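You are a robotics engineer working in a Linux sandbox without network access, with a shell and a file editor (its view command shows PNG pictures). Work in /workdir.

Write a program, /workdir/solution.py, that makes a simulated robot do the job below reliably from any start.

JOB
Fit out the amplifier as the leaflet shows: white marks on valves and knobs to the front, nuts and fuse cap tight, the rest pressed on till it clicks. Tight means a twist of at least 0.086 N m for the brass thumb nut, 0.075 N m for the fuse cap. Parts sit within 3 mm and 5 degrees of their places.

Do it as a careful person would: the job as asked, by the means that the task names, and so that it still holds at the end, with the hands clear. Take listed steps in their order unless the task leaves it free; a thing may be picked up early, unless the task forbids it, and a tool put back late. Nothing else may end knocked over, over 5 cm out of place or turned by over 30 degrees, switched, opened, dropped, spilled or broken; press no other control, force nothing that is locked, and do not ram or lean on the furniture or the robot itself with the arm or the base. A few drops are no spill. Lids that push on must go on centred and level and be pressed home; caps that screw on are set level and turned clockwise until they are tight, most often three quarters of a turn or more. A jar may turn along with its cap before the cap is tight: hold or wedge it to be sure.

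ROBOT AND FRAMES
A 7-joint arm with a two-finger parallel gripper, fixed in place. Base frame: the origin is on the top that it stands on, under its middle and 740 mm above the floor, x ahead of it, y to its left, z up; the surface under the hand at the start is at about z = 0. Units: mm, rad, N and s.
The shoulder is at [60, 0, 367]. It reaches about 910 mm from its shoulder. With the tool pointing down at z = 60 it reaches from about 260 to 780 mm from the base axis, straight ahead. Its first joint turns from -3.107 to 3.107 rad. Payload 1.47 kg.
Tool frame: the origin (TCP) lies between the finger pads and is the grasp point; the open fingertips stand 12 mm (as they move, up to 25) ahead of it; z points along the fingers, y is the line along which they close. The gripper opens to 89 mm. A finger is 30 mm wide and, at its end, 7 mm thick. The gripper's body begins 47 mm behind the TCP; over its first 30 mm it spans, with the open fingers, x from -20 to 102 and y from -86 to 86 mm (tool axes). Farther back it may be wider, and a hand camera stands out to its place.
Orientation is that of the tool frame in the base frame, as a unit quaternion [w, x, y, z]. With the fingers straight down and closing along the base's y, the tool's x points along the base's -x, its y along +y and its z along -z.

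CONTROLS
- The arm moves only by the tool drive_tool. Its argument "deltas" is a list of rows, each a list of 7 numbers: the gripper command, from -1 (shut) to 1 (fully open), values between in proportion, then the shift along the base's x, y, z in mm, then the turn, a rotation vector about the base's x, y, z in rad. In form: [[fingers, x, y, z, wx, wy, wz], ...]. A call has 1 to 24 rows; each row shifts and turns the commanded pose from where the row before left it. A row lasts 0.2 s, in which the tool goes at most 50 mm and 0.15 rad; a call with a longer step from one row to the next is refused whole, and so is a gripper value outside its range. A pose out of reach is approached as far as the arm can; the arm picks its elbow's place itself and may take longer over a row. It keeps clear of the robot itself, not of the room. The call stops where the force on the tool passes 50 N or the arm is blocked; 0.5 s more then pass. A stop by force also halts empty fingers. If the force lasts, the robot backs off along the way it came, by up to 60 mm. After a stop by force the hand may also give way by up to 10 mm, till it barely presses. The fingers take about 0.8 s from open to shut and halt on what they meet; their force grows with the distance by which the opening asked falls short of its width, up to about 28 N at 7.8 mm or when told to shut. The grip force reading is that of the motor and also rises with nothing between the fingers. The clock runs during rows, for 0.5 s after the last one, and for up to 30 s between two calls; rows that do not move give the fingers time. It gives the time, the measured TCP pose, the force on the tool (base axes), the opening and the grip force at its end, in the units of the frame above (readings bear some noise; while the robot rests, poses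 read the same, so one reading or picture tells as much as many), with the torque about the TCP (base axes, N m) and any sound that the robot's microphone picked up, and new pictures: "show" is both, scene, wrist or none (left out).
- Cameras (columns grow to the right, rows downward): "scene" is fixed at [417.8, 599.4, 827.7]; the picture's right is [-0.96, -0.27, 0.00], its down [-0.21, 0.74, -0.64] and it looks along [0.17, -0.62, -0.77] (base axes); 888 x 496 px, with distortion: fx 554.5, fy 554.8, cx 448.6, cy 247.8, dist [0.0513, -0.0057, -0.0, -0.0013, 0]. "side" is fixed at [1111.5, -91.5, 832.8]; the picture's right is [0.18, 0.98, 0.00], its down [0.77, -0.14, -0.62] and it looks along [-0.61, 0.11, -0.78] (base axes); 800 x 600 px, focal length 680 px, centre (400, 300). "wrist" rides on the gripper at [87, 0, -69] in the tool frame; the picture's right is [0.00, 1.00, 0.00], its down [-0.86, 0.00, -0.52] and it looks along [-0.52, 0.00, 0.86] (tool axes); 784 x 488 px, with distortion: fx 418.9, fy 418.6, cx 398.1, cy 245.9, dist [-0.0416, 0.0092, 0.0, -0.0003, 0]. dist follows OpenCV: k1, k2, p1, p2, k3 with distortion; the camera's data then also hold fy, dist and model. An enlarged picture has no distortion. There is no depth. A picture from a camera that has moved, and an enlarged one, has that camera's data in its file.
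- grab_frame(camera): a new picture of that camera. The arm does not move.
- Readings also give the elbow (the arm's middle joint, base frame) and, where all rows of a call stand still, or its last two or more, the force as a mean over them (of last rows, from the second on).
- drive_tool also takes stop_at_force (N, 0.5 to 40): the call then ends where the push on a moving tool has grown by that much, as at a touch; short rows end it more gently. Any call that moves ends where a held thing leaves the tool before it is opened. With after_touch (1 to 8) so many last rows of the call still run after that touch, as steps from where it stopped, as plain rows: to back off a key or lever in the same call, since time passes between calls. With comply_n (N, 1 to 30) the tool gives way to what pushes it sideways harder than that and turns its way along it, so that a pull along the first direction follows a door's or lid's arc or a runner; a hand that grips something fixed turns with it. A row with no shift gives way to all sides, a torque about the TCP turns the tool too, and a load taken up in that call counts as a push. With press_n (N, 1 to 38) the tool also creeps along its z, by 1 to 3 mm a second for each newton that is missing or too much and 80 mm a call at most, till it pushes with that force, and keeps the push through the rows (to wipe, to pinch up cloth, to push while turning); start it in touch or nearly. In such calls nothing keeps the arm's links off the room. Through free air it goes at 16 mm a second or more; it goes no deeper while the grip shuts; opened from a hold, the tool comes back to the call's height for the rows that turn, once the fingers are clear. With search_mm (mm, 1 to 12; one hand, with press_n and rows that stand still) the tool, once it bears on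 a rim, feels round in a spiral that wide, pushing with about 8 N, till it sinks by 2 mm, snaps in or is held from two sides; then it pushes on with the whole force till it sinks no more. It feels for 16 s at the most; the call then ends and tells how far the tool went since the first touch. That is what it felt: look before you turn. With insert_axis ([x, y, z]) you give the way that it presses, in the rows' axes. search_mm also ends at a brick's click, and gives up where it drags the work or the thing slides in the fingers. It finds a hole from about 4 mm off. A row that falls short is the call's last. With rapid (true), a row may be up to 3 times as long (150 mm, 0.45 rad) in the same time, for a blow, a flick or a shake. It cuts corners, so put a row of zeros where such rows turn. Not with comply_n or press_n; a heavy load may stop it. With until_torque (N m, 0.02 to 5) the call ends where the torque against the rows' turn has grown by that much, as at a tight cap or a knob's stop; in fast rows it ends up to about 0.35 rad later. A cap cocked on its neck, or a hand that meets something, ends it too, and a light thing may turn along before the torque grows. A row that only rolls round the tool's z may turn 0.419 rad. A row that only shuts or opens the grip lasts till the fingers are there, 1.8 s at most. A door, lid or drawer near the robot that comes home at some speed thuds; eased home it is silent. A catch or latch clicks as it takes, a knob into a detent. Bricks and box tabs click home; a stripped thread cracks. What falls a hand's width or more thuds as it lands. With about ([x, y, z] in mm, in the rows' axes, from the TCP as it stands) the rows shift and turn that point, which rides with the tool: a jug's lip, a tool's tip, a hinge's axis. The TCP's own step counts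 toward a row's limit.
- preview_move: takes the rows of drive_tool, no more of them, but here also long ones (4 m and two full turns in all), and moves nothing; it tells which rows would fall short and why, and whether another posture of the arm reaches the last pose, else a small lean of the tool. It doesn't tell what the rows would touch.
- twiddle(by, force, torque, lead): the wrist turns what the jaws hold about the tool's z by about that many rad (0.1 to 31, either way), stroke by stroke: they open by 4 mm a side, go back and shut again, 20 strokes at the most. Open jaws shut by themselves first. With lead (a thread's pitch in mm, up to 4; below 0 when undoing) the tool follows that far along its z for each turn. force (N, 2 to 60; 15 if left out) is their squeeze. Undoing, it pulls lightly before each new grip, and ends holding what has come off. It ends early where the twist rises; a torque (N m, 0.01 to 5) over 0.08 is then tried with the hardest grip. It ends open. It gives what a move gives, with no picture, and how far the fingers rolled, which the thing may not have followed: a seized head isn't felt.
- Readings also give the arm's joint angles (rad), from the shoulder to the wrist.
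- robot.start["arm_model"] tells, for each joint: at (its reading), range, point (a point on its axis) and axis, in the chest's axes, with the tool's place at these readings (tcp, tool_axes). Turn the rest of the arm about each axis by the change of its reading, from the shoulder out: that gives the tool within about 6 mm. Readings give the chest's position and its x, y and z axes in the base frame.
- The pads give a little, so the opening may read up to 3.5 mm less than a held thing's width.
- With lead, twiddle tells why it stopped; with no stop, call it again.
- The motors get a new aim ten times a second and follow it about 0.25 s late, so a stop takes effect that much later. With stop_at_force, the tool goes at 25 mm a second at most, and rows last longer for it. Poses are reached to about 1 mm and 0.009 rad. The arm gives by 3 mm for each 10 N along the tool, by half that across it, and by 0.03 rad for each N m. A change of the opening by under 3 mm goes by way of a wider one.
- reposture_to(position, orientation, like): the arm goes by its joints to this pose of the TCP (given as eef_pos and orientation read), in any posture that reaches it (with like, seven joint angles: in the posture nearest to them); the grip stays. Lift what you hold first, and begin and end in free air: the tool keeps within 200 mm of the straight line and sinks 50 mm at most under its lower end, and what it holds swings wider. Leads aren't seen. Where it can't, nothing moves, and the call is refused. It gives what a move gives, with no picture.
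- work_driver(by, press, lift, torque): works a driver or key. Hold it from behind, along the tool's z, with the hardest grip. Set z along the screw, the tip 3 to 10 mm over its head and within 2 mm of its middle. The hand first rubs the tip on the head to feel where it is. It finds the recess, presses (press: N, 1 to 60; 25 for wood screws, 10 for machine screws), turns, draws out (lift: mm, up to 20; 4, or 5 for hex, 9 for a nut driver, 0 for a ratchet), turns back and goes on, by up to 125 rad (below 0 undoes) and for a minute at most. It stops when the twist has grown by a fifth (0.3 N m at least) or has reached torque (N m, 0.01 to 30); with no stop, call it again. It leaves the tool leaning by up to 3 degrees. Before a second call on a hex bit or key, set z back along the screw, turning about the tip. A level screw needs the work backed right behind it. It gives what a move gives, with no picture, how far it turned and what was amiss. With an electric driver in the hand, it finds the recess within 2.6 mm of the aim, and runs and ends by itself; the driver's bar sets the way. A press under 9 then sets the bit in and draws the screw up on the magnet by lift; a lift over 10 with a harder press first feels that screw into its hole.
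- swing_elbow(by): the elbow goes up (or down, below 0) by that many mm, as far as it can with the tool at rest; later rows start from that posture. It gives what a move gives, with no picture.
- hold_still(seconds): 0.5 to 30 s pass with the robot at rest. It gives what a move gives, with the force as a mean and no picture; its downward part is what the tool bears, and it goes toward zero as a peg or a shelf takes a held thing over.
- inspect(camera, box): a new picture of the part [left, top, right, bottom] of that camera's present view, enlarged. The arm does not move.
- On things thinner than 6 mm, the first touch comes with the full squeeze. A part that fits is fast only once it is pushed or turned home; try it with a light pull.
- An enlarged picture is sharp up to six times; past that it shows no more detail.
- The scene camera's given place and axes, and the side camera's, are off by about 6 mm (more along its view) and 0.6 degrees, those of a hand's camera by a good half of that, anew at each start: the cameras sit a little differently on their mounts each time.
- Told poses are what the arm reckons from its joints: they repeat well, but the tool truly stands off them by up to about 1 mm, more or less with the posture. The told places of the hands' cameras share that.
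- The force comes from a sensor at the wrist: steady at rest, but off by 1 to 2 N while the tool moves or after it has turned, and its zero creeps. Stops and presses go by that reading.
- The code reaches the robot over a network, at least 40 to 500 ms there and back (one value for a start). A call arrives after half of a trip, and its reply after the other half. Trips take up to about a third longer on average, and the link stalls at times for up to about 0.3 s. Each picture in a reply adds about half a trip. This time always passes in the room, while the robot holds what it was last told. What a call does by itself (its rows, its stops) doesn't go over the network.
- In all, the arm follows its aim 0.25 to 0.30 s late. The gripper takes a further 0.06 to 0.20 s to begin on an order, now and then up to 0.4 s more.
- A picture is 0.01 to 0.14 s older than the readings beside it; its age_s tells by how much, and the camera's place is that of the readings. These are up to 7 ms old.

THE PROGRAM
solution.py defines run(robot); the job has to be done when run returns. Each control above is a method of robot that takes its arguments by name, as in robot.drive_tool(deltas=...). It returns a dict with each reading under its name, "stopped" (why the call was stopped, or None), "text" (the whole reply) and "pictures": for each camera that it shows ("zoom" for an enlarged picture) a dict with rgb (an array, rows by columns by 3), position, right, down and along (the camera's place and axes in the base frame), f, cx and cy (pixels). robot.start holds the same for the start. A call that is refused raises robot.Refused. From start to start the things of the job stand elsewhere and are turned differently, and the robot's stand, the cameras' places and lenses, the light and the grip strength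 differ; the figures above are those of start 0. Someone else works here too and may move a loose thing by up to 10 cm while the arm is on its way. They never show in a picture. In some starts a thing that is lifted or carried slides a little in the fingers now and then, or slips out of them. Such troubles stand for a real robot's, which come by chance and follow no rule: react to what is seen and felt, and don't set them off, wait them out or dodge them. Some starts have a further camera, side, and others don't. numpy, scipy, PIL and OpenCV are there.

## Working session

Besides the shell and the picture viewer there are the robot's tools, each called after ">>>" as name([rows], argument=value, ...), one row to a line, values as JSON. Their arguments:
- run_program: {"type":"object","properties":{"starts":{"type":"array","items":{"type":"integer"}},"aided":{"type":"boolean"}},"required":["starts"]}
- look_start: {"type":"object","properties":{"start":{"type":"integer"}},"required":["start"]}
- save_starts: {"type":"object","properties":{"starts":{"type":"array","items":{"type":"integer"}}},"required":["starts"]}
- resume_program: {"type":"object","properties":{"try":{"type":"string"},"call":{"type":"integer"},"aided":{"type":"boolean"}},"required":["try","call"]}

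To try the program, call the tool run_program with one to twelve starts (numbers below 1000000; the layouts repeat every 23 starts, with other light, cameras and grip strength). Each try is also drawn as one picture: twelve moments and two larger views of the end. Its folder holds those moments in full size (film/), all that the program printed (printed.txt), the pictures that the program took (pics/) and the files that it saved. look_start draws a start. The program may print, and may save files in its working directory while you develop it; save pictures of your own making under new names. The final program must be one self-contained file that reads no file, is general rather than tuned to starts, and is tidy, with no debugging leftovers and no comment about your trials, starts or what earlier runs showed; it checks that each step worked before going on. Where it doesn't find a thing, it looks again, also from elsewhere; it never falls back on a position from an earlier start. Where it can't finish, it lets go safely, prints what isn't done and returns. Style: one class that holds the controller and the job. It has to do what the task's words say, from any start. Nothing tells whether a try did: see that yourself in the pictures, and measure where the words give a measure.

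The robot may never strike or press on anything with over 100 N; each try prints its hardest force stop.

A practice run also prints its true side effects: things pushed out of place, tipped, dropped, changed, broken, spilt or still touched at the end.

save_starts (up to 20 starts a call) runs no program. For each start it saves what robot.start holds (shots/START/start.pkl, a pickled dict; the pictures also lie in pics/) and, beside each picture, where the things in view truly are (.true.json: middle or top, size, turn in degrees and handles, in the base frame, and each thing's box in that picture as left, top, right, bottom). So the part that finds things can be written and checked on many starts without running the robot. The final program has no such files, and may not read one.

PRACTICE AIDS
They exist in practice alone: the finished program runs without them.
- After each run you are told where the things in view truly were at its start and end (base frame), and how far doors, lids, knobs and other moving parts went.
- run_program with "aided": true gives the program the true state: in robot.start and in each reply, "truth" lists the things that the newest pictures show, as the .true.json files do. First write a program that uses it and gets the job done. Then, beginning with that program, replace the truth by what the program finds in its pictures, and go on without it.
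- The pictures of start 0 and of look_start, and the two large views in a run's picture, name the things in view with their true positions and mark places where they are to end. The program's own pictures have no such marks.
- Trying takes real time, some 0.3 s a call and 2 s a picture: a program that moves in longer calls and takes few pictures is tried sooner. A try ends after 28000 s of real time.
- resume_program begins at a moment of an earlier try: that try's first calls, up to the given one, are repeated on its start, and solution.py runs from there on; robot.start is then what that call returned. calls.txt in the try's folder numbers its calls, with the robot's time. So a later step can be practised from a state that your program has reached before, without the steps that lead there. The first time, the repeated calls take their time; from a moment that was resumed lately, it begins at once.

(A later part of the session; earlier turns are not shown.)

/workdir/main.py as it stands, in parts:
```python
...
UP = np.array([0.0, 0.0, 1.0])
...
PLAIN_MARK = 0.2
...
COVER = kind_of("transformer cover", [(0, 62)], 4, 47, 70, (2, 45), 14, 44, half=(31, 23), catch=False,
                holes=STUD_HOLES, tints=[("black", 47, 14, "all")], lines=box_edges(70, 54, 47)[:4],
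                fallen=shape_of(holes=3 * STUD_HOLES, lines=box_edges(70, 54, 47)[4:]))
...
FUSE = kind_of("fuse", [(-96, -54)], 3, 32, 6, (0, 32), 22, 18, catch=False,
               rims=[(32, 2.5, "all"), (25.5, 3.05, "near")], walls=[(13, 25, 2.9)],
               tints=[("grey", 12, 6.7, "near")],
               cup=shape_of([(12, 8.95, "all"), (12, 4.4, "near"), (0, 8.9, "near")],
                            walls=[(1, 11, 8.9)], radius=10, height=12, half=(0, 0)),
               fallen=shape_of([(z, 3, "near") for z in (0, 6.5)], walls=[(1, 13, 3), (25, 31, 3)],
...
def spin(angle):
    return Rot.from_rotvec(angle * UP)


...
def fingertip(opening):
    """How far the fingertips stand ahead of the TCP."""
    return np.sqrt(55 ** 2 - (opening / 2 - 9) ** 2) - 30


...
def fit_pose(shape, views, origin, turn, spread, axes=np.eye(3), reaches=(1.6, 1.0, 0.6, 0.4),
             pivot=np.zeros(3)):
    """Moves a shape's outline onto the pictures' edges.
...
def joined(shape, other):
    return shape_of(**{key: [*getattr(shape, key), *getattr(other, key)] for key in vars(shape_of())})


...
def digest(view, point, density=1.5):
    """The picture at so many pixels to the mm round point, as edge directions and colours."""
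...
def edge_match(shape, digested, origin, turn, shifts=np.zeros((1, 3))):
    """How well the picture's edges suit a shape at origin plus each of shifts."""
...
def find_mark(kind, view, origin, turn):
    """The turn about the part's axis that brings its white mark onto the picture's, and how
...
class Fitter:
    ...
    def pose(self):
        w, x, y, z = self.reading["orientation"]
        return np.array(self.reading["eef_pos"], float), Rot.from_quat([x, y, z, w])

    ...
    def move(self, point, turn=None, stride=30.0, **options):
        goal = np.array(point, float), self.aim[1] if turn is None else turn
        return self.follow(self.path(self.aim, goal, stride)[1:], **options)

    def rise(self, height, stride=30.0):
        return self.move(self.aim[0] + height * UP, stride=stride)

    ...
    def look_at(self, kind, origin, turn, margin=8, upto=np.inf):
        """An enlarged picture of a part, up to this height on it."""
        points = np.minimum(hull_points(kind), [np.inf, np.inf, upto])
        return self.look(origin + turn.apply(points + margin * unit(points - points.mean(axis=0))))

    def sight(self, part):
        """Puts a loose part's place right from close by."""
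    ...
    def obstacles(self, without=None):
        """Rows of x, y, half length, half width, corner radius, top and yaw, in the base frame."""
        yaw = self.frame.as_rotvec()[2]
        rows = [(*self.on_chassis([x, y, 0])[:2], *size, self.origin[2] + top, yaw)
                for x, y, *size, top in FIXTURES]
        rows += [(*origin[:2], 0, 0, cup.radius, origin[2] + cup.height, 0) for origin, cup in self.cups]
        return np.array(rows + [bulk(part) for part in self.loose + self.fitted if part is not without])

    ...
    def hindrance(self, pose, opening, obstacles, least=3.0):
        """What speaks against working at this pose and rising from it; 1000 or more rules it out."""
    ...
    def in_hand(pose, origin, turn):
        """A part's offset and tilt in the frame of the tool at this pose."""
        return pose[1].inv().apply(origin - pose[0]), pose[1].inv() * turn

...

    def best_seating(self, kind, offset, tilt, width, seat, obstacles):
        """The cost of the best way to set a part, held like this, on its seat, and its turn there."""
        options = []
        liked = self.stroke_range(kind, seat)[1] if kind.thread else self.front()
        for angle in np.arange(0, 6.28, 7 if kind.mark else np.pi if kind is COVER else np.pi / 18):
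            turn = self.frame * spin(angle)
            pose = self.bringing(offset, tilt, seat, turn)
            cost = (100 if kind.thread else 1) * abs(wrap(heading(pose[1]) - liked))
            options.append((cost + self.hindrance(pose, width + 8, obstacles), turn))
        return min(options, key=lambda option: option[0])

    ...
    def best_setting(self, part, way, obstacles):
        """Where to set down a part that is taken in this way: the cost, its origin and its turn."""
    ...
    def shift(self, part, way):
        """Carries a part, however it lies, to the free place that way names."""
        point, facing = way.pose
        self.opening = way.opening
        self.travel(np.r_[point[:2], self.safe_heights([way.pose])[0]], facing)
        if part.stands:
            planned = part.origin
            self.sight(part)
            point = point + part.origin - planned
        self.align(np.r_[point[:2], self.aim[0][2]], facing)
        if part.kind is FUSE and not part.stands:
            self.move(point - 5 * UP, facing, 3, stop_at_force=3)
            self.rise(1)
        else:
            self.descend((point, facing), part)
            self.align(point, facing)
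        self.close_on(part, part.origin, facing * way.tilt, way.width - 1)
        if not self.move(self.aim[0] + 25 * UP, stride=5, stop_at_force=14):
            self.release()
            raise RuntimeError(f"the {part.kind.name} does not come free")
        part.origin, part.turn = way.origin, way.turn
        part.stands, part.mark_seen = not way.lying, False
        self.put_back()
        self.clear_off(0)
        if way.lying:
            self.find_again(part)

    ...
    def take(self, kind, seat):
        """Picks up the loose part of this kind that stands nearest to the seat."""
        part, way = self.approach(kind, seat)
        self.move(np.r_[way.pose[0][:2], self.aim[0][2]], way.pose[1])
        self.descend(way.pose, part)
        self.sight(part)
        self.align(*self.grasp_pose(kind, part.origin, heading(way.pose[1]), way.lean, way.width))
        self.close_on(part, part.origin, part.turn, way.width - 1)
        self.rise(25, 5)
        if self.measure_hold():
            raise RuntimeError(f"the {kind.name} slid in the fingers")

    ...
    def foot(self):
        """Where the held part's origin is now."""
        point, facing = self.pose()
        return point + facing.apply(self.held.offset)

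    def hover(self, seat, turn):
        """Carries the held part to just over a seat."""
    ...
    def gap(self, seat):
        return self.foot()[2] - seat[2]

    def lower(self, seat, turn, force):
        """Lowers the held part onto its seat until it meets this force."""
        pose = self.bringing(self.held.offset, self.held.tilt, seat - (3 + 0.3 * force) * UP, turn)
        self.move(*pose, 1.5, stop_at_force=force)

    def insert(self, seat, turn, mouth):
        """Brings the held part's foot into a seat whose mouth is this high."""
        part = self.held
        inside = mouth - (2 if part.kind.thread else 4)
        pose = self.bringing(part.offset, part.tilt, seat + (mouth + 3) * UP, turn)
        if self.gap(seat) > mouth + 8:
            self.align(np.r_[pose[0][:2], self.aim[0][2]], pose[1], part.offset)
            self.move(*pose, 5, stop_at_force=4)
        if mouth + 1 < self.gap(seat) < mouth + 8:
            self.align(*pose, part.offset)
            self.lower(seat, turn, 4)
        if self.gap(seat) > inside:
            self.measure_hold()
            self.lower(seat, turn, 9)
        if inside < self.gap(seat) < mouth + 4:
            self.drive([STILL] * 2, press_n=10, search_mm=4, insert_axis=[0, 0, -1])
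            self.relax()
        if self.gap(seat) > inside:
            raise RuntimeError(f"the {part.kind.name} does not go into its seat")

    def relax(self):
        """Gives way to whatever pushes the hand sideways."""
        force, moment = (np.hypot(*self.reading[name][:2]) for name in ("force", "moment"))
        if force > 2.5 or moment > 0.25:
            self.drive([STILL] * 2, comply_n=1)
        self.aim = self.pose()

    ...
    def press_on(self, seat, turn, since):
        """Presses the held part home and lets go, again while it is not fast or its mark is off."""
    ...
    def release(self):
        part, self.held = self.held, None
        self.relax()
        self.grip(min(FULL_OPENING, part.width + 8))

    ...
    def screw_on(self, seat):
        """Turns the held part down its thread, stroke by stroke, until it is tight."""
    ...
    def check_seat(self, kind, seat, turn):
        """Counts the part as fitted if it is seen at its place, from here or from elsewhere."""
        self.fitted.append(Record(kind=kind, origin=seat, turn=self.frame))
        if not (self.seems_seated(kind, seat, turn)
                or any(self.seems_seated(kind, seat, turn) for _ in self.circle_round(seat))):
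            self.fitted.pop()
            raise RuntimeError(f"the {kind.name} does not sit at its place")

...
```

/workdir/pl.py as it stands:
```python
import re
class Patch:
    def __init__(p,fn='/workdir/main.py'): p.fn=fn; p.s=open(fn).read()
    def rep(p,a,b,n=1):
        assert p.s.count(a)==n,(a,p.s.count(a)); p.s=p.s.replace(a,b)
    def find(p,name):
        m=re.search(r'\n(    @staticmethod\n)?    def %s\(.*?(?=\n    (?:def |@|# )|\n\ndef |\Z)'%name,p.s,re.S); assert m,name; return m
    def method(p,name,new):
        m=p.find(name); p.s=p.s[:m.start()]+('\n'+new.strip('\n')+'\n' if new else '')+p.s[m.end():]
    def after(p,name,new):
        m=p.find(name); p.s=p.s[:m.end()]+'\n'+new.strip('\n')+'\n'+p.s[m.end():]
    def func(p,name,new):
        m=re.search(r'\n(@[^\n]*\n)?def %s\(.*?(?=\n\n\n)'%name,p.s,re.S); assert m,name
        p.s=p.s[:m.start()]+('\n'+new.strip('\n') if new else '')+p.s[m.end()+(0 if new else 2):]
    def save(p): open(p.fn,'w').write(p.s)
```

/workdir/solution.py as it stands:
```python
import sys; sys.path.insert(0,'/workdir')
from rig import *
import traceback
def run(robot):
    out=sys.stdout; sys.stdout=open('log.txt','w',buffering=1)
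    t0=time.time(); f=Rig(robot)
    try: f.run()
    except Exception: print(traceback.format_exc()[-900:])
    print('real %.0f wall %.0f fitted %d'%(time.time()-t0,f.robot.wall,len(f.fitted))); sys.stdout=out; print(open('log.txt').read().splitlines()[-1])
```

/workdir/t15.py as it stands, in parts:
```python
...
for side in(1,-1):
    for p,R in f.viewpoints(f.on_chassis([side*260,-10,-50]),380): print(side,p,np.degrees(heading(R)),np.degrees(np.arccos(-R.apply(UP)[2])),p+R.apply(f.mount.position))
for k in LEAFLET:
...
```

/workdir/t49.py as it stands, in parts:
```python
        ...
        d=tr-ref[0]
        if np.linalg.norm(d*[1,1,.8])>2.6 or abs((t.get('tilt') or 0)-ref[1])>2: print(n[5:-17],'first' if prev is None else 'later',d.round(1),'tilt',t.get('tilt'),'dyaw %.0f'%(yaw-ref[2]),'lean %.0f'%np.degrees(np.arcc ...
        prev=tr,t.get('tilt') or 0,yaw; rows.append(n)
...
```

View /workdir/view/a.png

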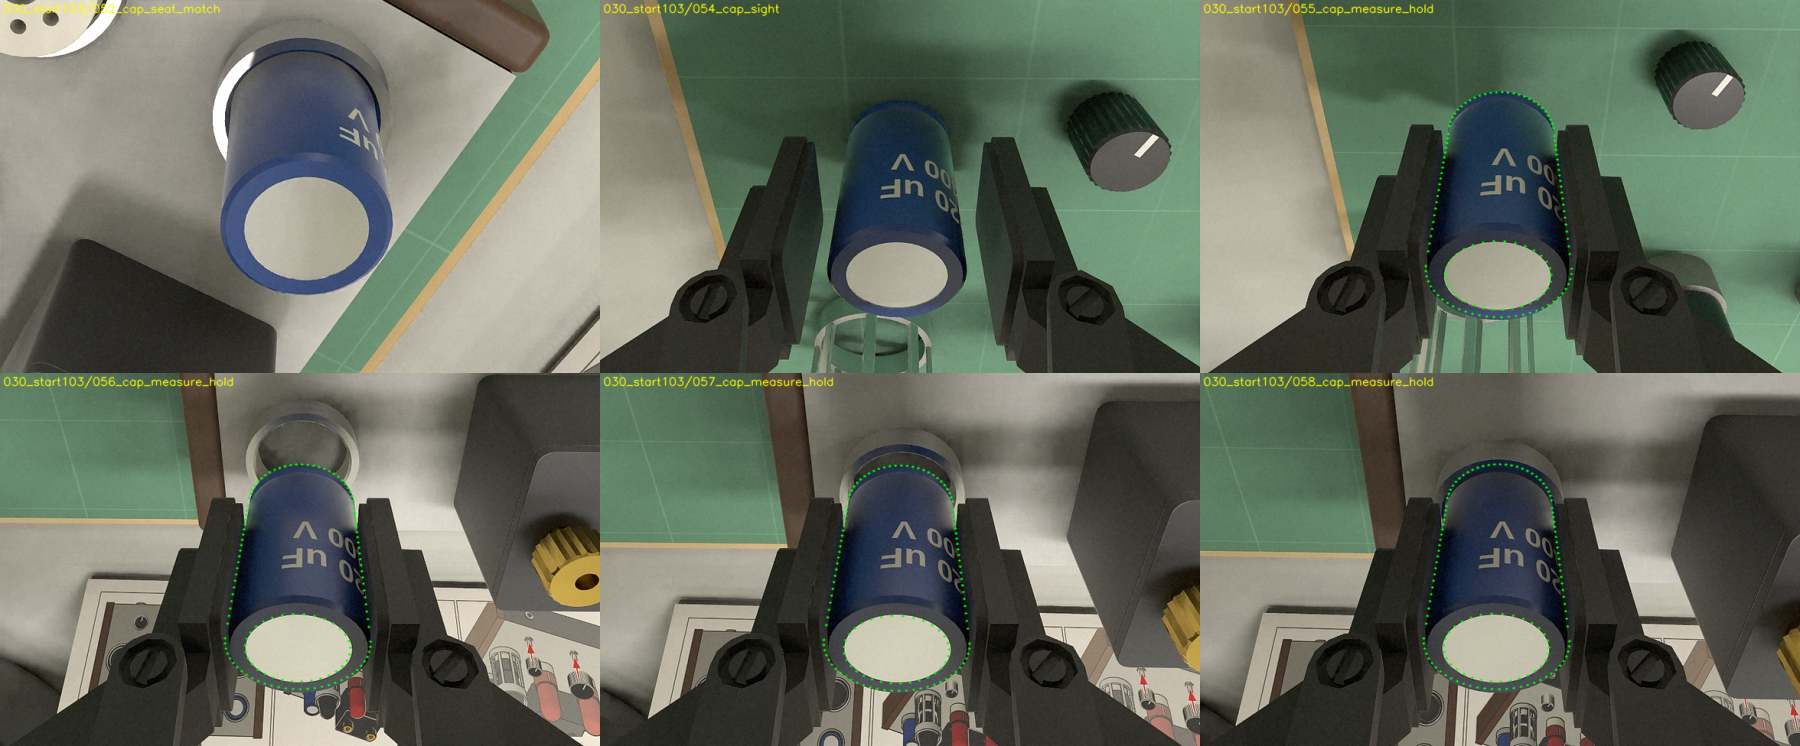

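```bash
cd /workdir; cat > p3.py <<'E'
from pl import *
p=Patch()
p.method('measure_hold','''
    def measure_hold(self, knocked=False):
        """Finds from a picture how the held part sits in the fingers; returns how far it has slid.

        A part slides along the fingers or swings between the pads; only a knock shifts it across.
        """
        part, kind = self.held, self.held.kind
        point, facing = pose = self.pose()
        origin, turn = point + facing.apply(part.offset), facing * part.tilt
        if turn.apply(UP)[2] < 0.9:
            return 0.0
        shape = joined(kind, kind.fallen) if kind is FUSE else kind
        view = self.look_at(kind, origin - 5 * UP, turn, 14, upto=45 if kind.mark else np.inf)
        digested = digest(view, origin, 3 if kind is FUSE else 1.5)
        closing, pads = facing.apply([0, 1, 0]), point + facing.apply([0, 0, fingertip(part.width) - 8])
        slides = np.outer(range(-8, 27), facing.apply(UP))

        def refine(origin, turn, across, along, swing):
            spread = [across, 0.4, along, 0.004, swing, 0.005 * (kind is COVER)]
            return fit_pose(shape, [view], origin, turn, spread, np.array([np.cross(closing, UP), closing, UP]),
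                            pivot=turn.inv().apply(pads - origin))

        starts = []
        for angle in np.arange(-4, 5) * (0.06 if knocked else 0.03):
            swing = Rot.from_rotvec(angle * closing)
            start = pads + swing.apply(origin - pads), swing * turn
            scores = edge_match(shape, digested, *start, slides)
            starts.append((scores.max() - 0.2 * abs(angle), start[0] + slides[scores.argmax()], start[1]))
        starts.sort(key=lambda start: -start[0])
        far = max((refine(*start[1:], 0.2, 3, 0.03) for start in starts[:3]),
                  key=lambda fit: fit[2] - (fit[1] * turn.inv()).magnitude())
        near = refine(origin, turn, 0.7 if knocked else 0.3, 0.5, 0.02)
        found, turn, _ = far if far[2] > near[2] + 0.17 and np.linalg.norm(far[0] - origin) > 1.5 else near
        if part.mark_seen:
            angle, plain = find_mark(kind, view, found, turn)
            turn = turn * spin(angle * (plain > PLAIN_MARK))
        part.offset, part.tilt = self.in_hand(pose, found, turn)
        self.debug = near[2], far[2], *facing.inv().apply(found - origin)
        return np.linalg.norm(found - origin)
''')
p.rep('''        if self.measure_hold():
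            raise''','''        if self.measure_hold() > 5:
            raise''')
p.rep('''        if self.gap(seat) > inside:
            self.measure_hold()
''','''        if self.gap(seat) > inside:
            self.measure_hold(knocked=True)
''')
p.rep('''            self.relax()
        if self.gap(seat) > inside:
''','''            self.relax()
        if self.gap(seat) > inside or np.linalg.norm((self.foot() - seat)[:2]) > 5.5:
''')
p.rep('''        if part.stands:
            planned = part.origin
            self.sight(part)
            point = point + part.origin - planned
''','''        if part.stands:
            planned = part.origin
            with suppress(RuntimeError):
                self.sight(part)
            if not part.stands:
                return
            point = point + part.origin - planned
''')
p.method('fit','''
    def seating(self, seat):
        """The turn with which the held part is best set on its seat."""
        part = self.held
        cost, turn = self.best_seating(part.kind, part.offset, part.tilt, part.width, seat, self.obstacles())
        if cost > 1000:
            raise RuntimeError(f"there is no room to set the {part.kind.name} down")
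        return turn

    def fit(self, kind, seat):
        self.take(kind, seat)
        turn, since = self.seating(seat), len(self.sounds)
        self.hover(seat, turn)
        self.seating(seat)
        self.insert(seat, turn, kind.entry - kind.rest)
        if kind.thread:
            self.screw_on(seat)
            self.rise(kind.lift, 8)
        else:
            self.press_on(seat, turn, since)
        self.check_seat(kind, seat, turn)
''')
p.method('put_back','''
    def set_down(self):
        """Sets the held part down at the place that it is to have among the loose parts."""
        part, cup = self.held, self.held.kind.cup
        self.hover(part.origin, part.turn)
        if cup and part.stands:
            self.insert(part.origin, part.turn, cup.height)
        self.lower(part.origin, part.turn, 3)
        self.release()
        self.loose.append(part)

    def put_back(self):
        """Sets the held part down where it was taken from or, once away, at a free place."""
        part = self.held
        if np.linalg.norm((self.foot() - part.origin)[:2]) > 8:
            self.move(self.aim[0] + 25 * UP, stride=5, stop_at_force=20)
            self.measure_hold(knocked=True)
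            x, _, z = part.tilt.apply(UP)
            way = Record(offset=part.offset, tilt=part.tilt, opening=part.width + 8, drop=2, lying=False,
                         last_lean=np.arctan2(x, -z))
            cost, origin, turn = self.best_setting(part, way, self.obstacles())
            if cost < 1000 and part.stands:
                part.origin, part.turn = origin, turn
        self.set_down()
''')
p.rep('''        part.stands, part.mark_seen = not way.lying, False
        self.put_back()
''','''        part.stands, part.mark_seen = not way.lying, False
        self.move(self.aim[0] + 25 * UP, stride=5, stop_at_force=20)
        self.measure_hold(knocked=True)
        self.set_down()
''')
p.save()
p=Patch('/workdir/rig.py')
p.rep("np.array([r,*s.debug])","np.array([r>1.5,*s.debug])")
p.rep("def after_measure_hold(s,r):","def after_measure_hold(s,r,*a):")
p.rep("shift put_back'","shift put_back set_down'")
p.rep("and 'put_back' not in s.stack","and 'set_down' not in s.stack")
p.rep("np.arccos(-R.apply(UP)[2])","np.arccos(min(1,-R.apply(UP)[2]))")
p.save()
E
python3 p3.py; grep -n "def best_setting" -A32 main.py
```

```text
1225:    def best_setting(self, part, way, obstacles):
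1226-        """Where to set down a part that is taken in this way: the cost, its origin and its turn."""
1227-        kind = part.kind
1228-        spots = self.free_spots(obstacles) if way.lying or not kind.cup else self.empty_cups(kind, obstacles)
1229-        laid = ways_to_lift(kind, np.zeros(3), downward(0, way.last_lean) * way.tilt) if way.lying else []
1230-        rightings = {id(each.tilt): each for each in reversed(laid) if not each.lying}
1231-        best = np.inf, None, None
1232-        for (cost, spot), yaw in product(spots, np.arange(0, 6.28, np.pi / 12)):
1233-            facing = downward(yaw, way.last_lean)
1234-            turn = facing * way.tilt
1235-            hull = turn.apply(hull_points(kind))
1236-            origin = spot - np.r_[turn.apply(UP)[:2] * kind.height / 2, hull[:, 2].min()]
1237-            pose = origin + way.drop * UP - facing.apply(way.offset), facing
1238-            if part.mark_seen or kind is COVER and not way.lying:
1239-                cost += 10 * (turn * self.frame.inv()).magnitude()
1240-            if cost < best[0]:
1241-                cost += self.hindrance(pose, way.opening, obstacles)
1242-            if cost < best[0] and not (kind.cup and not way.lying):
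1243-                beside, above = self.gaps(origin + hull, obstacles)
1244-                cost += 1000 * (beside[above < -1].min() < 8)
1245-            if cost < best[0] and way.lying:
1246-                cost += min((each.cost + self.hindrance(self.bringing(each.offset, each.tilt, origin, turn),
1247-                                                        each.opening, obstacles)
1248-                             for each in rightings.values()), default=np.inf)
1249-            best = min(best, (cost, origin, turn), key=lambda option: option[0])
1250-        return best
1251-
1252-    def best_move(self, part):
1253-        """The best way to bring a part to a free place, or None."""
1254-        obstacles = self.obstacles(part)
1255-        best, settings = None, {}
1256-        for way in ways_to_lift(part.kind, part.origin, part.turn):
1257-            bound = best.cost if best else 1000
```

```bash
cd /workdir; cat > p3.py <<'E'
from pl import *
p=Patch()
p.rep("def best_seating(self, kind, offset, tilt, width, seat, obstacles):","def best_seating(self, kind, offset, tilt, width, seat, obstacles, least=3.0):")
p.rep("self.hindrance(pose, width + 8, obstacles), turn))","self.hindrance(pose, width + 8, obstacles, least), turn))")
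p.rep("part.width, seat, self.obstacles())\n        if cost > 1000","part.width, seat,\n                                       self.obstacles(), 1.0)\n        if cost > 1000")
p.save()
E
python3 p3.py; python3 -c "import main"; cp main.py src/main_v6.py; cat solution.py | head -3
```

```text
import sys; sys.path.insert(0,'/workdir')
from rig import *
import traceback
```

>>> run_program(starts=[100,101,112,113,114,115,116,117,118,119,120,121], aided=true)

```text
start 100: the program ran to its end; ended at 1046 s after 889 calls; force stops 0; side effects: none; picture: runs/031_start100/film.png
truly, at the start (base frame, mm): transformer cover middle [583.0, -215.0, 36.0], turned 138.0 degrees; long fuse middle [711.0, -74.0, 28.0], turned 135.0 degrees; brass thumb nut middle [640.0, -279.0, 19.0], turned 135.0 degrees; blue can capacitor middle [297.0, 64.0, 36.0], turned 135.0 degrees; small valve middle [636.0, -148.0, 53.0], turned 170.0 degrees; large valve middle [687.0, -199.0, 64.0], turned 114.0 degrees; valve guard middle [750.0, -254.0, 50.0], turned 135.0 degrees; brass thumb nut middle [679.0, -318.0, 19.0], turned 135.0 degrees; blue can capacitor middle [244.0, 117.0, 36.0], turned 135.0 degrees; small valve middle [368.0, 120.0, 53.0], turned 85.0 degrees; large valve middle [317.0, 171.0, 64.0], turned 165.0 degrees; valve guard middle [262.0, 233.0, 50.0], turned 135.0 degrees; fuse cap middle [757.0, -120.0, 24.0], turned 135.0 degrees; red lamp lens middle [803.0, -166.0, 20.0], turned 135.0 degrees; large volume knob middle [435.0, 202.0, 22.0], turned 175.0 degrees; small input knob middle [382.0, 255.0, 21.0], turned 110.0 degrees
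truly, at the end (base frame, mm): transformer cover middle [457.0, -59.0, 86.0], turned 135.0 degrees; brass thumb nut middle [472.0, -75.0, 116.0], turned -137.0 degrees; blue can capacitor middle [520.0, -123.0, 86.0], turned 124.0 degrees; small valve middle [522.0, -37.0, 103.0], turned 135.0 degrees; large valve middle [564.0, -79.0, 114.0], turned 134.0 degrees; valve guard middle [564.0, -79.0, 100.0], turned -115.0 degrees; brass thumb nut middle [441.0, -43.0, 116.0], turned -146.0 degrees; blue can capacitor middle [393.0, 5.0, 86.0], turned -5.0 degrees; small valve middle [479.0, 7.0, 103.0], turned 135.0 degrees; large valve middle [437.0, 48.0, 114.0], turned 136.0 degrees; valve guard middle [437.0, 48.0, 100.0], turned -175.0 degrees; fuse cap middle [607.0, -45.0, 86.0], turned 155.0 degrees; red lamp lens middle [575.0, -14.0, 70.0], turned 33.0 degrees; large volume knob middle [539.0, 23.0, 75.0], turned 135.0 degrees; small input knob middle [489.0, 73.0, 74.0], turned 135.0 degrees; amplifier chassis middle [495.0, -21.0, 65.0], turned 135.0 degrees
real 1725 wall 37 fitted 16

start 101: the program ran to its end; ended at 1259 s after 909 calls; force stops 0; side effects: none; picture: runs/031_start101/film.png
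truly, at the start (base frame, mm): transformer cover middle [583.0, -215.0, 36.0], turned 138.0 degrees; long fuse middle [711.0, -74.0, 28.0], turned 135.0 degrees; brass thumb nut middle [640.0, -279.0, 19.0], turned 135.0 degrees; blue can capacitor middle [297.0, 64.0, 36.0], turned 135.0 degrees; small valve middle [636.0, -148.0, 53.0], turned 170.0 degrees; large valve middle [687.0, -199.0, 64.0], turned 114.0 degrees; valve guard middle [750.0, -254.0, 50.0], turned 135.0 degrees; brass thumb nut middle [679.0, -318.0, 19.0], turned 135.0 degrees; blue can capacitor middle [244.0, 117.0, 36.0], turned 135.0 degrees; small valve middle [368.0, 120.0, 53.0], turned 85.0 degrees; large valve middle [317.0, 171.0, 64.0], turned 165.0 degrees; valve guard middle [262.0, 233.0, 50.0], turned 135.0 degrees; fuse cap middle [757.0, -120.0, 24.0], turned 135.0 degrees; red lamp lens middle [803.0, -166.0, 20.0], turned 135.0 degrees; large volume knob middle [435.0, 202.0, 22.0], turned 175.0 degrees; small input knob middle [382.0, 255.0, 21.0], turned 110.0 degrees
truly, at the end (base frame, mm): transformer cover middle [457.0, -58.0, 86.0], turned 135.0 degrees; long fuse middle [607.0, -45.0, 78.0], turned 135.0 degrees; brass thumb nut middle [472.0, -74.0, 116.0], turned -139.0 degrees; blue can capacitor middle [520.0, -122.0, 86.0], turned 125.0 degrees; small valve middle [522.0, -37.0, 103.0], turned 135.0 degrees; large valve middle [564.0, -79.0, 114.0], turned 135.0 degrees; valve guard middle [564.0, -79.0, 100.0], turned -115.0 degrees; brass thumb nut middle [441.0, -43.0, 116.0], turned -151.0 degrees; blue can capacitor middle [393.0, 5.0, 86.0], turned 5.0 degrees; small valve middle [479.0, 7.0, 103.0], turned 135.0 degrees; large valve middle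 [437.0, 49.0, 114.0], turned 136.0 degrees; valve guard middle [437.0, 49.0, 100.0], turned -175.0 degrees; fuse cap middle [607.0, -45.0, 86.0], turned 155.0 degrees; red lamp lens middle [576.0, -14.0, 70.0], turned 32.0 degrees; large volume knob middle [539.0, 23.0, 75.0], turned 135.0 degrees; small input knob middle [490.0, 73.0, 74.0], turned 135.0 degrees
real 1976 wall 38 fitted 16

start 112: the program ran to its end; ended at 2009 s after 1237 calls; force stops 0; side effects: none; picture: runs/031_start112/film.png
truly, at the start (base frame, mm): transformer cover middle [583.0, -215.0, 36.0], turned 138.0 degrees; long fuse middle [711.0, -74.0, 28.0], turned 135.0 degrees; brass thumb nut middle [640.0, -279.0, 19.0], turned 135.0 degrees; blue can capacitor middle [297.0, 64.0, 36.0], turned 135.0 degrees; small valve middle [636.0, -148.0, 53.0], turned 170.0 degrees; large valve middle [687.0, -199.0, 64.0], turned 114.0 degrees; valve guard middle [750.0, -254.0, 50.0], turned 135.0 degrees; brass thumb nut middle [679.0, -318.0, 19.0], turned 135.0 degrees; blue can capacitor middle [244.0, 117.0, 36.0], turned 135.0 degrees; small valve middle [368.0, 120.0, 53.0], turned 85.0 degrees; large valve middle [317.0, 171.0, 64.0], turned 165.0 degrees; valve guard middle [262.0, 233.0, 50.0], turned 135.0 degrees; fuse cap middle [757.0, -120.0, 24.0], turned 135.0 degrees; red lamp lens middle [803.0, -166.0, 20.0], turned 135.0 degrees; large volume knob middle [435.0, 202.0, 22.0], turned 175.0 degrees; small input knob middle [382.0, 255.0, 21.0], turned 110.0 degrees
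truly, at the end (base frame, mm): transformer cover middle [457.0, -60.0, 86.0], turned 135.0 degrees; long fuse middle [711.0, -74.0, 28.0], turned 135.0 degrees; brass thumb nut middle [472.0, -75.0, 116.0], turned -142.0 degrees; blue can capacitor middle [520.0, -123.0, 86.0], turned 125.0 degrees; small valve middle [636.0, -148.0, 53.0], turned 170.0 degrees; large valve middle [687.0, -199.0, 64.0], turned 114.0 degrees; valve guard middle [750.0, -254.0, 50.0], turned 135.0 degrees; brass thumb nut middle [441.0, -44.0, 116.0], turned -147.0 degrees; blue can capacitor middle [-15.0, 374.0, 15.0], turned 135.0 degrees; small valve middle [368.0, 120.0, 53.0], turned 85.0 degrees; large valve middle [317.0, 171.0, 64.0], turned 165.0 degrees; valve guard middle [262.0, 233.0, 50.0], turned 135.0 degrees; fuse cap middle [757.0, -120.0, 24.0], turned 135.0 degrees; red lamp lens middle [803.0, -166.0, 20.0], turned 135.0 degrees; large volume knob middle [435.0, 202.0, 22.0], turned 175.0 degrees; small input knob middle [382.0, 255.0, 21.0], turned 110.0 degrees
real 2572 wall 74 fitted 4

start 113: the program ran to its end; ended at 946 s after 762 calls; force stops 0; side effects: none; picture: runs/031_start113/film.png
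truly, at the start (base frame, mm): transformer cover middle [583.0, -215.0, 36.0], turned 138.0 degrees; long fuse middle [711.0, -74.0, 28.0], turned 135.0 degrees; brass thumb nut middle [640.0, -279.0, 19.0], turned 135.0 degrees; blue can capacitor middle [297.0, 64.0, 36.0], turned 135.0 degrees; small valve middle [636.0, -148.0, 53.0], turned 170.0 degrees; large valve middle [687.0, -199.0, 64.0], turned 114.0 degrees; valve guard middle [750.0, -254.0, 50.0], turned 135.0 degrees; brass thumb nut middle [679.0, -318.0, 19.0], turned 135.0 degrees; blue can capacitor middle [244.0, 117.0, 36.0], turned 135.0 degrees; small valve middle [368.0, 120.0, 53.0], turned 85.0 degrees; large valve middle [317.0, 171.0, 64.0], turned 165.0 degrees; valve guard middle [262.0, 233.0, 50.0], turned 135.0 degrees; fuse cap middle [757.0, -120.0, 24.0], turned 135.0 degrees; red lamp lens middle [803.0, -166.0, 20.0], turned 135.0 degrees; large volume knob middle [435.0, 202.0, 22.0], turned 175.0 degrees; small input knob middle [382.0, 255.0, 21.0], turned 110.0 degrees
truly, at the end (base frame, mm): transformer cover middle [457.0, -59.0, 86.0], turned 135.0 degrees; long fuse middle [607.0, -45.0, 78.0], turned 135.0 degrees; brass thumb nut middle [472.0, -75.0, 116.0], turned -139.0 degrees; blue can capacitor middle [521.0, -123.0, 86.0], turned 125.0 degrees; small valve middle [523.0, -37.0, 103.0], turned 135.0 degrees; large valve middle [564.0, -79.0, 114.0], turned 135.0 degrees; valve guard middle [564.0, -79.0, 100.0], turned -115.0 degrees; brass thumb nut middle [441.0, -44.0, 116.0], turned -147.0 degrees; blue can capacitor middle [393.0, 4.0, 86.0], turned 5.0 degrees; small valve middle [479.0, 6.0, 103.0], turned 135.0 degrees; large valve middle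 [437.0, 48.0, 114.0], turned 135.0 degrees; valve guard middle [437.0, 48.0, 100.0], turned 85.0 degrees; fuse cap middle [607.0, -45.0, 86.0], turned 155.0 degrees; red lamp lens middle [576.0, -14.0, 70.0], turned 45.0 degrees; large volume knob middle [539.0, 23.0, 75.0], turned 135.0 degrees; small input knob middle [489.0, 72.0, 74.0], turned 135.0 degrees
real 1530 wall 32 fitted 16

start 114: the program ran to its end; ended at 1156 s after 853 calls; force stops 0; side effects: none; picture: runs/031_start114/film.png
truly, at the start (base frame, mm): transformer cover middle [583.0, -215.0, 36.0], turned 138.0 degrees; long fuse middle [711.0, -74.0, 28.0], turned 135.0 degrees; brass thumb nut middle [640.0, -279.0, 19.0], turned 135.0 degrees; blue can capacitor middle [297.0, 64.0, 36.0], turned 135.0 degrees; small valve middle [636.0, -148.0, 53.0], turned 170.0 degrees; large valve middle [687.0, -199.0, 64.0], turned 114.0 degrees; valve guard middle [750.0, -254.0, 50.0], turned 135.0 degrees; brass thumb nut middle [679.0, -318.0, 19.0], turned 135.0 degrees; blue can capacitor middle [244.0, 117.0, 36.0], turned 135.0 degrees; small valve middle [368.0, 120.0, 53.0], turned 85.0 degrees; large valve middle [317.0, 171.0, 64.0], turned 165.0 degrees; valve guard middle [262.0, 233.0, 50.0], turned 135.0 degrees; fuse cap middle [757.0, -120.0, 24.0], turned 135.0 degrees; red lamp lens middle [803.0, -166.0, 20.0], turned 135.0 degrees; large volume knob middle [435.0, 202.0, 22.0], turned 175.0 degrees; small input knob middle [382.0, 255.0, 21.0], turned 110.0 degrees
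truly, at the end (base frame, mm): transformer cover middle [457.0, -59.0, 86.0], turned 135.0 degrees; long fuse middle [607.0, -45.0, 78.0], turned 125.0 degrees; brass thumb nut middle [472.0, -75.0, 116.0], turned -138.0 degrees; blue can capacitor middle [520.0, -123.0, 86.0], turned 125.0 degrees; small valve middle [522.0, -37.0, 103.0], turned 135.0 degrees; large valve middle [564.0, -79.0, 114.0], turned 134.0 degrees; valve guard middle [564.0, -79.0, 100.0], turned 145.0 degrees; brass thumb nut middle [441.0, -44.0, 116.0], turned -153.0 degrees; blue can capacitor middle [393.0, 4.0, 86.0], turned 5.0 degrees; small valve middle [479.0, 6.0, 103.0], turned 135.0 degrees; large valve middle [437.0, 48.0, 114.0], turned 136.0 degrees; valve guard middle [437.0, 48.0, 100.0], turned -175.0 degrees; fuse cap middle [607.0, -45.0, 86.0], turned 153.0 degrees; red lamp lens middle [575.0, -14.0, 70.0], turned 34.0 degrees; large volume knob middle [539.0, 23.0, 75.0], turned 135.0 degrees; small input knob middle [489.0, 72.0, 74.0], turned 135.0 degrees
real 1776 wall 36 fitted 16

start 115: the program ran to its end; ended at 1122 s after 831 calls; force stops 0; side effects: none; picture: runs/031_start115/film.png
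truly, at the start (base frame, mm): transformer cover middle [583.0, -215.0, 36.0], turned 138.0 degrees; long fuse middle [711.0, -74.0, 28.0], turned 135.0 degrees; brass thumb nut middle [640.0, -279.0, 19.0], turned 135.0 degrees; blue can capacitor middle [297.0, 64.0, 36.0], turned 135.0 degrees; small valve middle [636.0, -148.0, 53.0], turned 170.0 degrees; large valve middle [687.0, -199.0, 64.0], turned 114.0 degrees; valve guard middle [750.0, -254.0, 50.0], turned 135.0 degrees; brass thumb nut middle [679.0, -318.0, 19.0], turned 135.0 degrees; blue can capacitor middle [244.0, 117.0, 36.0], turned 135.0 degrees; small valve middle [368.0, 120.0, 53.0], turned 85.0 degrees; large valve middle [317.0, 171.0, 64.0], turned 165.0 degrees; valve guard middle [262.0, 233.0, 50.0], turned 135.0 degrees; fuse cap middle [757.0, -120.0, 24.0], turned 135.0 degrees; red lamp lens middle [803.0, -166.0, 20.0], turned 135.0 degrees; large volume knob middle [435.0, 202.0, 22.0], turned 175.0 degrees; small input knob middle [382.0, 255.0, 21.0], turned 110.0 degrees
truly, at the end (base frame, mm): transformer cover middle [456.0, -59.0, 86.0], turned 135.0 degrees; long fuse middle [607.0, -45.0, 78.0], turned 125.0 degrees; brass thumb nut middle [472.0, -75.0, 116.0], turned -140.0 degrees; blue can capacitor middle [520.0, -123.0, 86.0], turned 125.0 degrees; small valve middle [522.0, -37.0, 103.0], turned 135.0 degrees; large valve middle [564.0, -79.0, 114.0], turned 135.0 degrees; valve guard middle [564.0, -79.0, 100.0], turned -115.0 degrees; brass thumb nut middle [441.0, -44.0, 116.0], turned -147.0 degrees; blue can capacitor middle [393.0, 4.0, 86.0], turned -5.0 degrees; small valve middle [479.0, 7.0, 103.0], turned 135.0 degrees; large valve middle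 [437.0, 48.0, 114.0], turned 136.0 degrees; valve guard middle [437.0, 48.0, 100.0], turned -175.0 degrees; fuse cap middle [607.0, -45.0, 86.0], turned 155.0 degrees; red lamp lens middle [575.0, -14.0, 70.0], turned 34.0 degrees; large volume knob middle [539.0, 23.0, 75.0], turned 135.0 degrees; small input knob middle [489.0, 72.0, 74.0], turned 135.0 degrees
real 1772 wall 65 fitted 16

start 116: the program ran to its end; ended at 1056 s after 755 calls; force stops 0; side effects: none; picture: runs/031_start116/film.png
truly, at the start (base frame, mm): transformer cover middle [583.0, -215.0, 36.0], turned 138.0 degrees; long fuse middle [711.0, -74.0, 28.0], turned 135.0 degrees; brass thumb nut middle [640.0, -279.0, 19.0], turned 135.0 degrees; blue can capacitor middle [297.0, 64.0, 36.0], turned 135.0 degrees; small valve middle [636.0, -148.0, 53.0], turned 170.0 degrees; large valve middle [687.0, -199.0, 64.0], turned 114.0 degrees; valve guard middle [750.0, -254.0, 50.0], turned 135.0 degrees; brass thumb nut middle [679.0, -318.0, 19.0], turned 135.0 degrees; blue can capacitor middle [244.0, 117.0, 36.0], turned 135.0 degrees; small valve middle [368.0, 120.0, 53.0], turned 85.0 degrees; large valve middle [317.0, 171.0, 64.0], turned 165.0 degrees; valve guard middle [262.0, 233.0, 50.0], turned 135.0 degrees; fuse cap middle [757.0, -120.0, 24.0], turned 135.0 degrees; red lamp lens middle [803.0, -166.0, 20.0], turned 135.0 degrees; large volume knob middle [435.0, 202.0, 22.0], turned 175.0 degrees; small input knob middle [382.0, 255.0, 21.0], turned 110.0 degrees
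truly, at the end (base frame, mm): transformer cover middle [457.0, -60.0, 86.0], turned 135.0 degrees; long fuse middle [606.0, -45.0, 78.0], turned 135.0 degrees; brass thumb nut middle [472.0, -75.0, 116.0], turned -146.0 degrees; blue can capacitor middle [521.0, -123.0, 86.0], turned 125.0 degrees; small valve middle [523.0, -37.0, 103.0], turned 135.0 degrees; large valve middle [564.0, -79.0, 114.0], turned 135.0 degrees; valve guard middle [564.0, -79.0, 100.0], turned 145.0 degrees; brass thumb nut middle [441.0, -44.0, 116.0], turned -148.0 degrees; blue can capacitor middle [393.0, 4.0, 86.0], turned 5.0 degrees; small valve middle [479.0, 6.0, 103.0], turned 135.0 degrees; large valve middle [437.0, 48.0, 114.0], turned 135.0 degrees; valve guard middle [437.0, 48.0, 100.0], turned 85.0 degrees; fuse cap middle [607.0, -45.0, 86.0], turned 154.0 degrees; red lamp lens middle [576.0, -14.0, 70.0], turned 33.0 degrees; large volume knob middle [539.0, 23.0, 75.0], turned 135.0 degrees; small input knob middle [489.0, 72.0, 74.0], turned 135.0 degrees
real 1594 wall 32 fitted 16

start 117: the program ran to its end; ended at 1327 s after 897 calls; force stops 0; side effects: none; picture: runs/031_start117/film.png
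truly, at the start (base frame, mm): transformer cover middle [583.0, -215.0, 36.0], turned 138.0 degrees; long fuse middle [711.0, -74.0, 28.0], turned 135.0 degrees; brass thumb nut middle [640.0, -279.0, 19.0], turned 135.0 degrees; blue can capacitor middle [297.0, 64.0, 36.0], turned 135.0 degrees; small valve middle [636.0, -148.0, 53.0], turned 170.0 degrees; large valve middle [687.0, -199.0, 64.0], turned 114.0 degrees; valve guard middle [750.0, -254.0, 50.0], turned 135.0 degrees; brass thumb nut middle [679.0, -318.0, 19.0], turned 135.0 degrees; blue can capacitor middle [244.0, 117.0, 36.0], turned 135.0 degrees; small valve middle [368.0, 120.0, 53.0], turned 85.0 degrees; large valve middle [317.0, 171.0, 64.0], turned 165.0 degrees; valve guard middle [262.0, 233.0, 50.0], turned 135.0 degrees; fuse cap middle [757.0, -120.0, 24.0], turned 135.0 degrees; red lamp lens middle [803.0, -166.0, 20.0], turned 135.0 degrees; large volume knob middle [435.0, 202.0, 22.0], turned 175.0 degrees; small input knob middle [382.0, 255.0, 21.0], turned 110.0 degrees
truly, at the end (base frame, mm): transformer cover middle [456.0, -59.0, 86.0], turned 135.0 degrees; long fuse middle [606.0, -44.0, 78.0], turned 125.0 degrees; brass thumb nut middle [472.0, -75.0, 116.0], turned -141.0 degrees; blue can capacitor middle [520.0, -123.0, 86.0], turned 166.0 degrees; small valve middle [522.0, -37.0, 103.0], turned 135.0 degrees; large valve middle [564.0, -79.0, 114.0], turned 135.0 degrees; valve guard middle [564.0, -79.0, 100.0], turned -115.0 degrees; brass thumb nut middle [441.0, -44.0, 116.0], turned -155.0 degrees; blue can capacitor middle [393.0, 4.0, 86.0], turned 5.0 degrees; small valve middle [478.0, 7.0, 103.0], turned 135.0 degrees; large valve middle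 [437.0, 48.0, 114.0], turned 135.0 degrees; valve guard middle [437.0, 48.0, 100.0], turned -175.0 degrees; fuse cap middle [606.0, -45.0, 86.0], turned 154.0 degrees; red lamp lens middle [575.0, -14.0, 70.0], turned 46.0 degrees; large volume knob middle [538.0, 23.0, 75.0], turned 136.0 degrees; small input knob middle [489.0, 72.0, 74.0], turned 135.0 degrees
real 2077 wall 32 fitted 16

start 118: the program ran to its end; ended at 986 s after 748 calls; force stops 0; side effects: none; picture: runs/031_start118/film.png
truly, at the start (base frame, mm): transformer cover middle [583.0, -215.0, 36.0], turned 138.0 degrees; long fuse middle [711.0, -74.0, 28.0], turned 135.0 degrees; brass thumb nut middle [640.0, -279.0, 19.0], turned 135.0 degrees; blue can capacitor middle [297.0, 64.0, 36.0], turned 135.0 degrees; small valve middle [636.0, -148.0, 53.0], turned 170.0 degrees; large valve middle [687.0, -199.0, 64.0], turned 114.0 degrees; valve guard middle [750.0, -254.0, 50.0], turned 135.0 degrees; brass thumb nut middle [679.0, -318.0, 19.0], turned 135.0 degrees; blue can capacitor middle [244.0, 117.0, 36.0], turned 135.0 degrees; small valve middle [368.0, 120.0, 53.0], turned 85.0 degrees; large valve middle [317.0, 171.0, 64.0], turned 165.0 degrees; valve guard middle [262.0, 233.0, 50.0], turned 135.0 degrees; fuse cap middle [757.0, -120.0, 24.0], turned 135.0 degrees; red lamp lens middle [803.0, -166.0, 20.0], turned 135.0 degrees; large volume knob middle [435.0, 202.0, 22.0], turned 175.0 degrees; small input knob middle [382.0, 255.0, 21.0], turned 110.0 degrees
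truly, at the end (base frame, mm): transformer cover middle [457.0, -59.0, 86.0], turned 135.0 degrees; long fuse middle [607.0, -45.0, 78.0], turned 135.0 degrees; brass thumb nut middle [472.0, -75.0, 116.0], turned -136.0 degrees; blue can capacitor middle [520.0, -123.0, 86.0], turned 125.0 degrees; small valve middle [522.0, -37.0, 103.0], turned 135.0 degrees; large valve middle [564.0, -79.0, 114.0], turned 135.0 degrees; valve guard middle [564.0, -79.0, 100.0], turned -115.0 degrees; brass thumb nut middle [441.0, -44.0, 116.0], turned -146.0 degrees; blue can capacitor middle [393.0, 5.0, 86.0], turned 5.0 degrees; small valve middle [479.0, 7.0, 103.0], turned 135.0 degrees; large valve middle [437.0, 48.0, 114.0], turned 135.0 degrees; valve guard middle [437.0, 48.0, 100.0], turned 95.0 degrees; fuse cap middle [607.0, -45.0, 86.0], turned 157.0 degrees; red lamp lens middle [575.0, -14.0, 70.0], turned 33.0 degrees; large volume knob middle [539.0, 23.0, 75.0], turned 135.0 degrees; small input knob middle [489.0, 72.0, 74.0], turned 134.0 degrees
real 1563 wall 66 fitted 16

start 119: the program ran to its end; ended at 1322 s after 873 calls; force stops 1, the hardest at 52 N; side effects: none; picture: runs/031_start119/film.png
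truly, at the start (base frame, mm): transformer cover middle [583.0, -215.0, 36.0], turned 138.0 degrees; long fuse middle [711.0, -74.0, 28.0], turned 135.0 degrees; brass thumb nut middle [640.0, -279.0, 19.0], turned 135.0 degrees; blue can capacitor middle [297.0, 64.0, 36.0], turned 135.0 degrees; small valve middle [636.0, -148.0, 53.0], turned 170.0 degrees; large valve middle [687.0, -199.0, 64.0], turned 114.0 degrees; valve guard middle [750.0, -254.0, 50.0], turned 135.0 degrees; brass thumb nut middle [679.0, -318.0, 19.0], turned 135.0 degrees; blue can capacitor middle [244.0, 117.0, 36.0], turned 135.0 degrees; small valve middle [368.0, 120.0, 53.0], turned 85.0 degrees; large valve middle [317.0, 171.0, 64.0], turned 165.0 degrees; valve guard middle [262.0, 233.0, 50.0], turned 135.0 degrees; fuse cap middle [757.0, -120.0, 24.0], turned 135.0 degrees; red lamp lens middle [803.0, -166.0, 20.0], turned 135.0 degrees; large volume knob middle [435.0, 202.0, 22.0], turned 175.0 degrees; small input knob middle [382.0, 255.0, 21.0], turned 110.0 degrees
truly, at the end (base frame, mm): transformer cover middle [456.0, -60.0, 86.0], turned 135.0 degrees; long fuse middle [607.0, -45.0, 78.0], turned 135.0 degrees; brass thumb nut middle [472.0, -75.0, 116.0], turned -138.0 degrees; blue can capacitor middle [520.0, -123.0, 86.0], turned 125.0 degrees; small valve middle [523.0, -37.0, 103.0], turned 135.0 degrees; large valve middle [564.0, -79.0, 114.0], turned 134.0 degrees; valve guard middle [564.0, -79.0, 100.0], turned -115.0 degrees; brass thumb nut middle [441.0, -44.0, 116.0], turned -146.0 degrees; blue can capacitor middle [393.0, 5.0, 86.0], turned 5.0 degrees; small valve middle [479.0, 7.0, 103.0], turned 135.0 degrees; large valve middle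 [437.0, 48.0, 114.0], turned 136.0 degrees; valve guard middle [437.0, 48.0, 100.0], turned 85.0 degrees; fuse cap middle [607.0, -45.0, 86.0], turned 155.0 degrees; red lamp lens middle [576.0, -14.0, 70.0], turned 165.0 degrees; large volume knob middle [539.0, 23.0, 75.0], turned 135.0 degrees; small input knob middle [489.0, 72.0, 74.0], turned 135.0 degrees
real 2001 wall 46 fitted 16

start 120: the program ran to its end; ended at 1093 s after 854 calls; force stops 0; side effects: none; picture: runs/031_start120/film.png
truly, at the start (base frame, mm): transformer cover middle [583.0, -215.0, 36.0], turned 138.0 degrees; long fuse middle [711.0, -74.0, 28.0], turned 135.0 degrees; brass thumb nut middle [640.0, -279.0, 19.0], turned 135.0 degrees; blue can capacitor middle [297.0, 64.0, 36.0], turned 135.0 degrees; small valve middle [636.0, -148.0, 53.0], turned 170.0 degrees; large valve middle [687.0, -199.0, 64.0], turned 114.0 degrees; valve guard middle [750.0, -254.0, 50.0], turned 135.0 degrees; brass thumb nut middle [679.0, -318.0, 19.0], turned 135.0 degrees; blue can capacitor middle [244.0, 117.0, 36.0], turned 135.0 degrees; small valve middle [368.0, 120.0, 53.0], turned 85.0 degrees; large valve middle [317.0, 171.0, 64.0], turned 165.0 degrees; valve guard middle [262.0, 233.0, 50.0], turned 135.0 degrees; fuse cap middle [757.0, -120.0, 24.0], turned 135.0 degrees; red lamp lens middle [803.0, -166.0, 20.0], turned 135.0 degrees; large volume knob middle [435.0, 202.0, 22.0], turned 175.0 degrees; small input knob middle [382.0, 255.0, 21.0], turned 110.0 degrees
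truly, at the end (base frame, mm): transformer cover middle [456.0, -59.0, 86.0], turned 135.0 degrees; long fuse middle [606.0, -45.0, 78.0], turned 135.0 degrees; brass thumb nut middle [472.0, -75.0, 116.0], turned -139.0 degrees; blue can capacitor middle [520.0, -123.0, 86.0], turned 125.0 degrees; small valve middle [522.0, -37.0, 103.0], turned 135.0 degrees; large valve middle [564.0, -79.0, 114.0], turned 134.0 degrees; valve guard middle [564.0, -79.0, 100.0], turned -115.0 degrees; brass thumb nut middle [441.0, -44.0, 116.0], turned -148.0 degrees; blue can capacitor middle [393.0, 4.0, 86.0], turned 5.0 degrees; small valve middle [479.0, 6.0, 103.0], turned 135.0 degrees; large valve middle [437.0, 48.0, 114.0], turned 136.0 degrees; valve guard middle [437.0, 48.0, 100.0], turned 85.0 degrees; fuse cap middle [607.0, -45.0, 86.0], turned 155.0 degrees; red lamp lens middle [575.0, -14.0, 70.0], turned 45.0 degrees; large volume knob middle [539.0, 23.0, 75.0], turned 135.0 degrees; small input knob middle [489.0, 72.0, 74.0], turned 135.0 degrees
real 1707 wall 38 fitted 16

start 121: the program ran to its end; ended at 990 s after 779 calls; force stops 0; side effects: none; picture: runs/031_start121/film.png
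truly, at the start (base frame, mm): transformer cover middle [583.0, -216.0, 36.0], turned 138.0 degrees; long fuse middle [711.0, -74.0, 28.0], turned 135.0 degrees; brass thumb nut middle [640.0, -279.0, 19.0], turned 135.0 degrees; blue can capacitor middle [297.0, 64.0, 36.0], turned 135.0 degrees; small valve middle [636.0, -148.0, 53.0], turned 170.0 degrees; large valve middle [687.0, -199.0, 64.0], turned 114.0 degrees; valve guard middle [750.0, -255.0, 50.0], turned 135.0 degrees; brass thumb nut middle [679.0, -318.0, 19.0], turned 135.0 degrees; blue can capacitor middle [244.0, 117.0, 36.0], turned 135.0 degrees; small valve middle [368.0, 120.0, 53.0], turned 85.0 degrees; large valve middle [317.0, 171.0, 64.0], turned 165.0 degrees; valve guard middle [262.0, 233.0, 50.0], turned 135.0 degrees; fuse cap middle [757.0, -120.0, 24.0], turned 135.0 degrees; red lamp lens middle [803.0, -166.0, 20.0], turned 135.0 degrees; large volume knob middle [435.0, 202.0, 22.0], turned 175.0 degrees; small input knob middle [382.0, 255.0, 21.0], turned 110.0 degrees
truly, at the end (base frame, mm): transformer cover middle [457.0, -60.0, 86.0], turned 135.0 degrees; long fuse middle [607.0, -45.0, 78.0], turned 135.0 degrees; brass thumb nut middle [472.0, -75.0, 116.0], turned -141.0 degrees; blue can capacitor middle [521.0, -123.0, 86.0], turned 125.0 degrees; small valve middle [522.0, -38.0, 103.0], turned 135.0 degrees; large valve middle [564.0, -79.0, 114.0], turned 135.0 degrees; valve guard middle [564.0, -79.0, 100.0], turned 145.0 degrees; brass thumb nut middle [441.0, -44.0, 116.0], turned -167.0 degrees; blue can capacitor middle [393.0, 4.0, 86.0], turned 5.0 degrees; small valve middle [479.0, 6.0, 103.0], turned 135.0 degrees; large valve middle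 [437.0, 48.0, 114.0], turned 136.0 degrees; valve guard middle [437.0, 48.0, 100.0], turned -175.0 degrees; fuse cap middle [607.0, -45.0, 86.0], turned 155.0 degrees; red lamp lens middle [576.0, -14.0, 70.0], turned 30.0 degrees; large volume knob middle [539.0, 22.0, 75.0], turned 135.0 degrees; small input knob middle [489.0, 72.0, 74.0], turned 135.0 degrees
real 1567 wall 30 fitted 16
```

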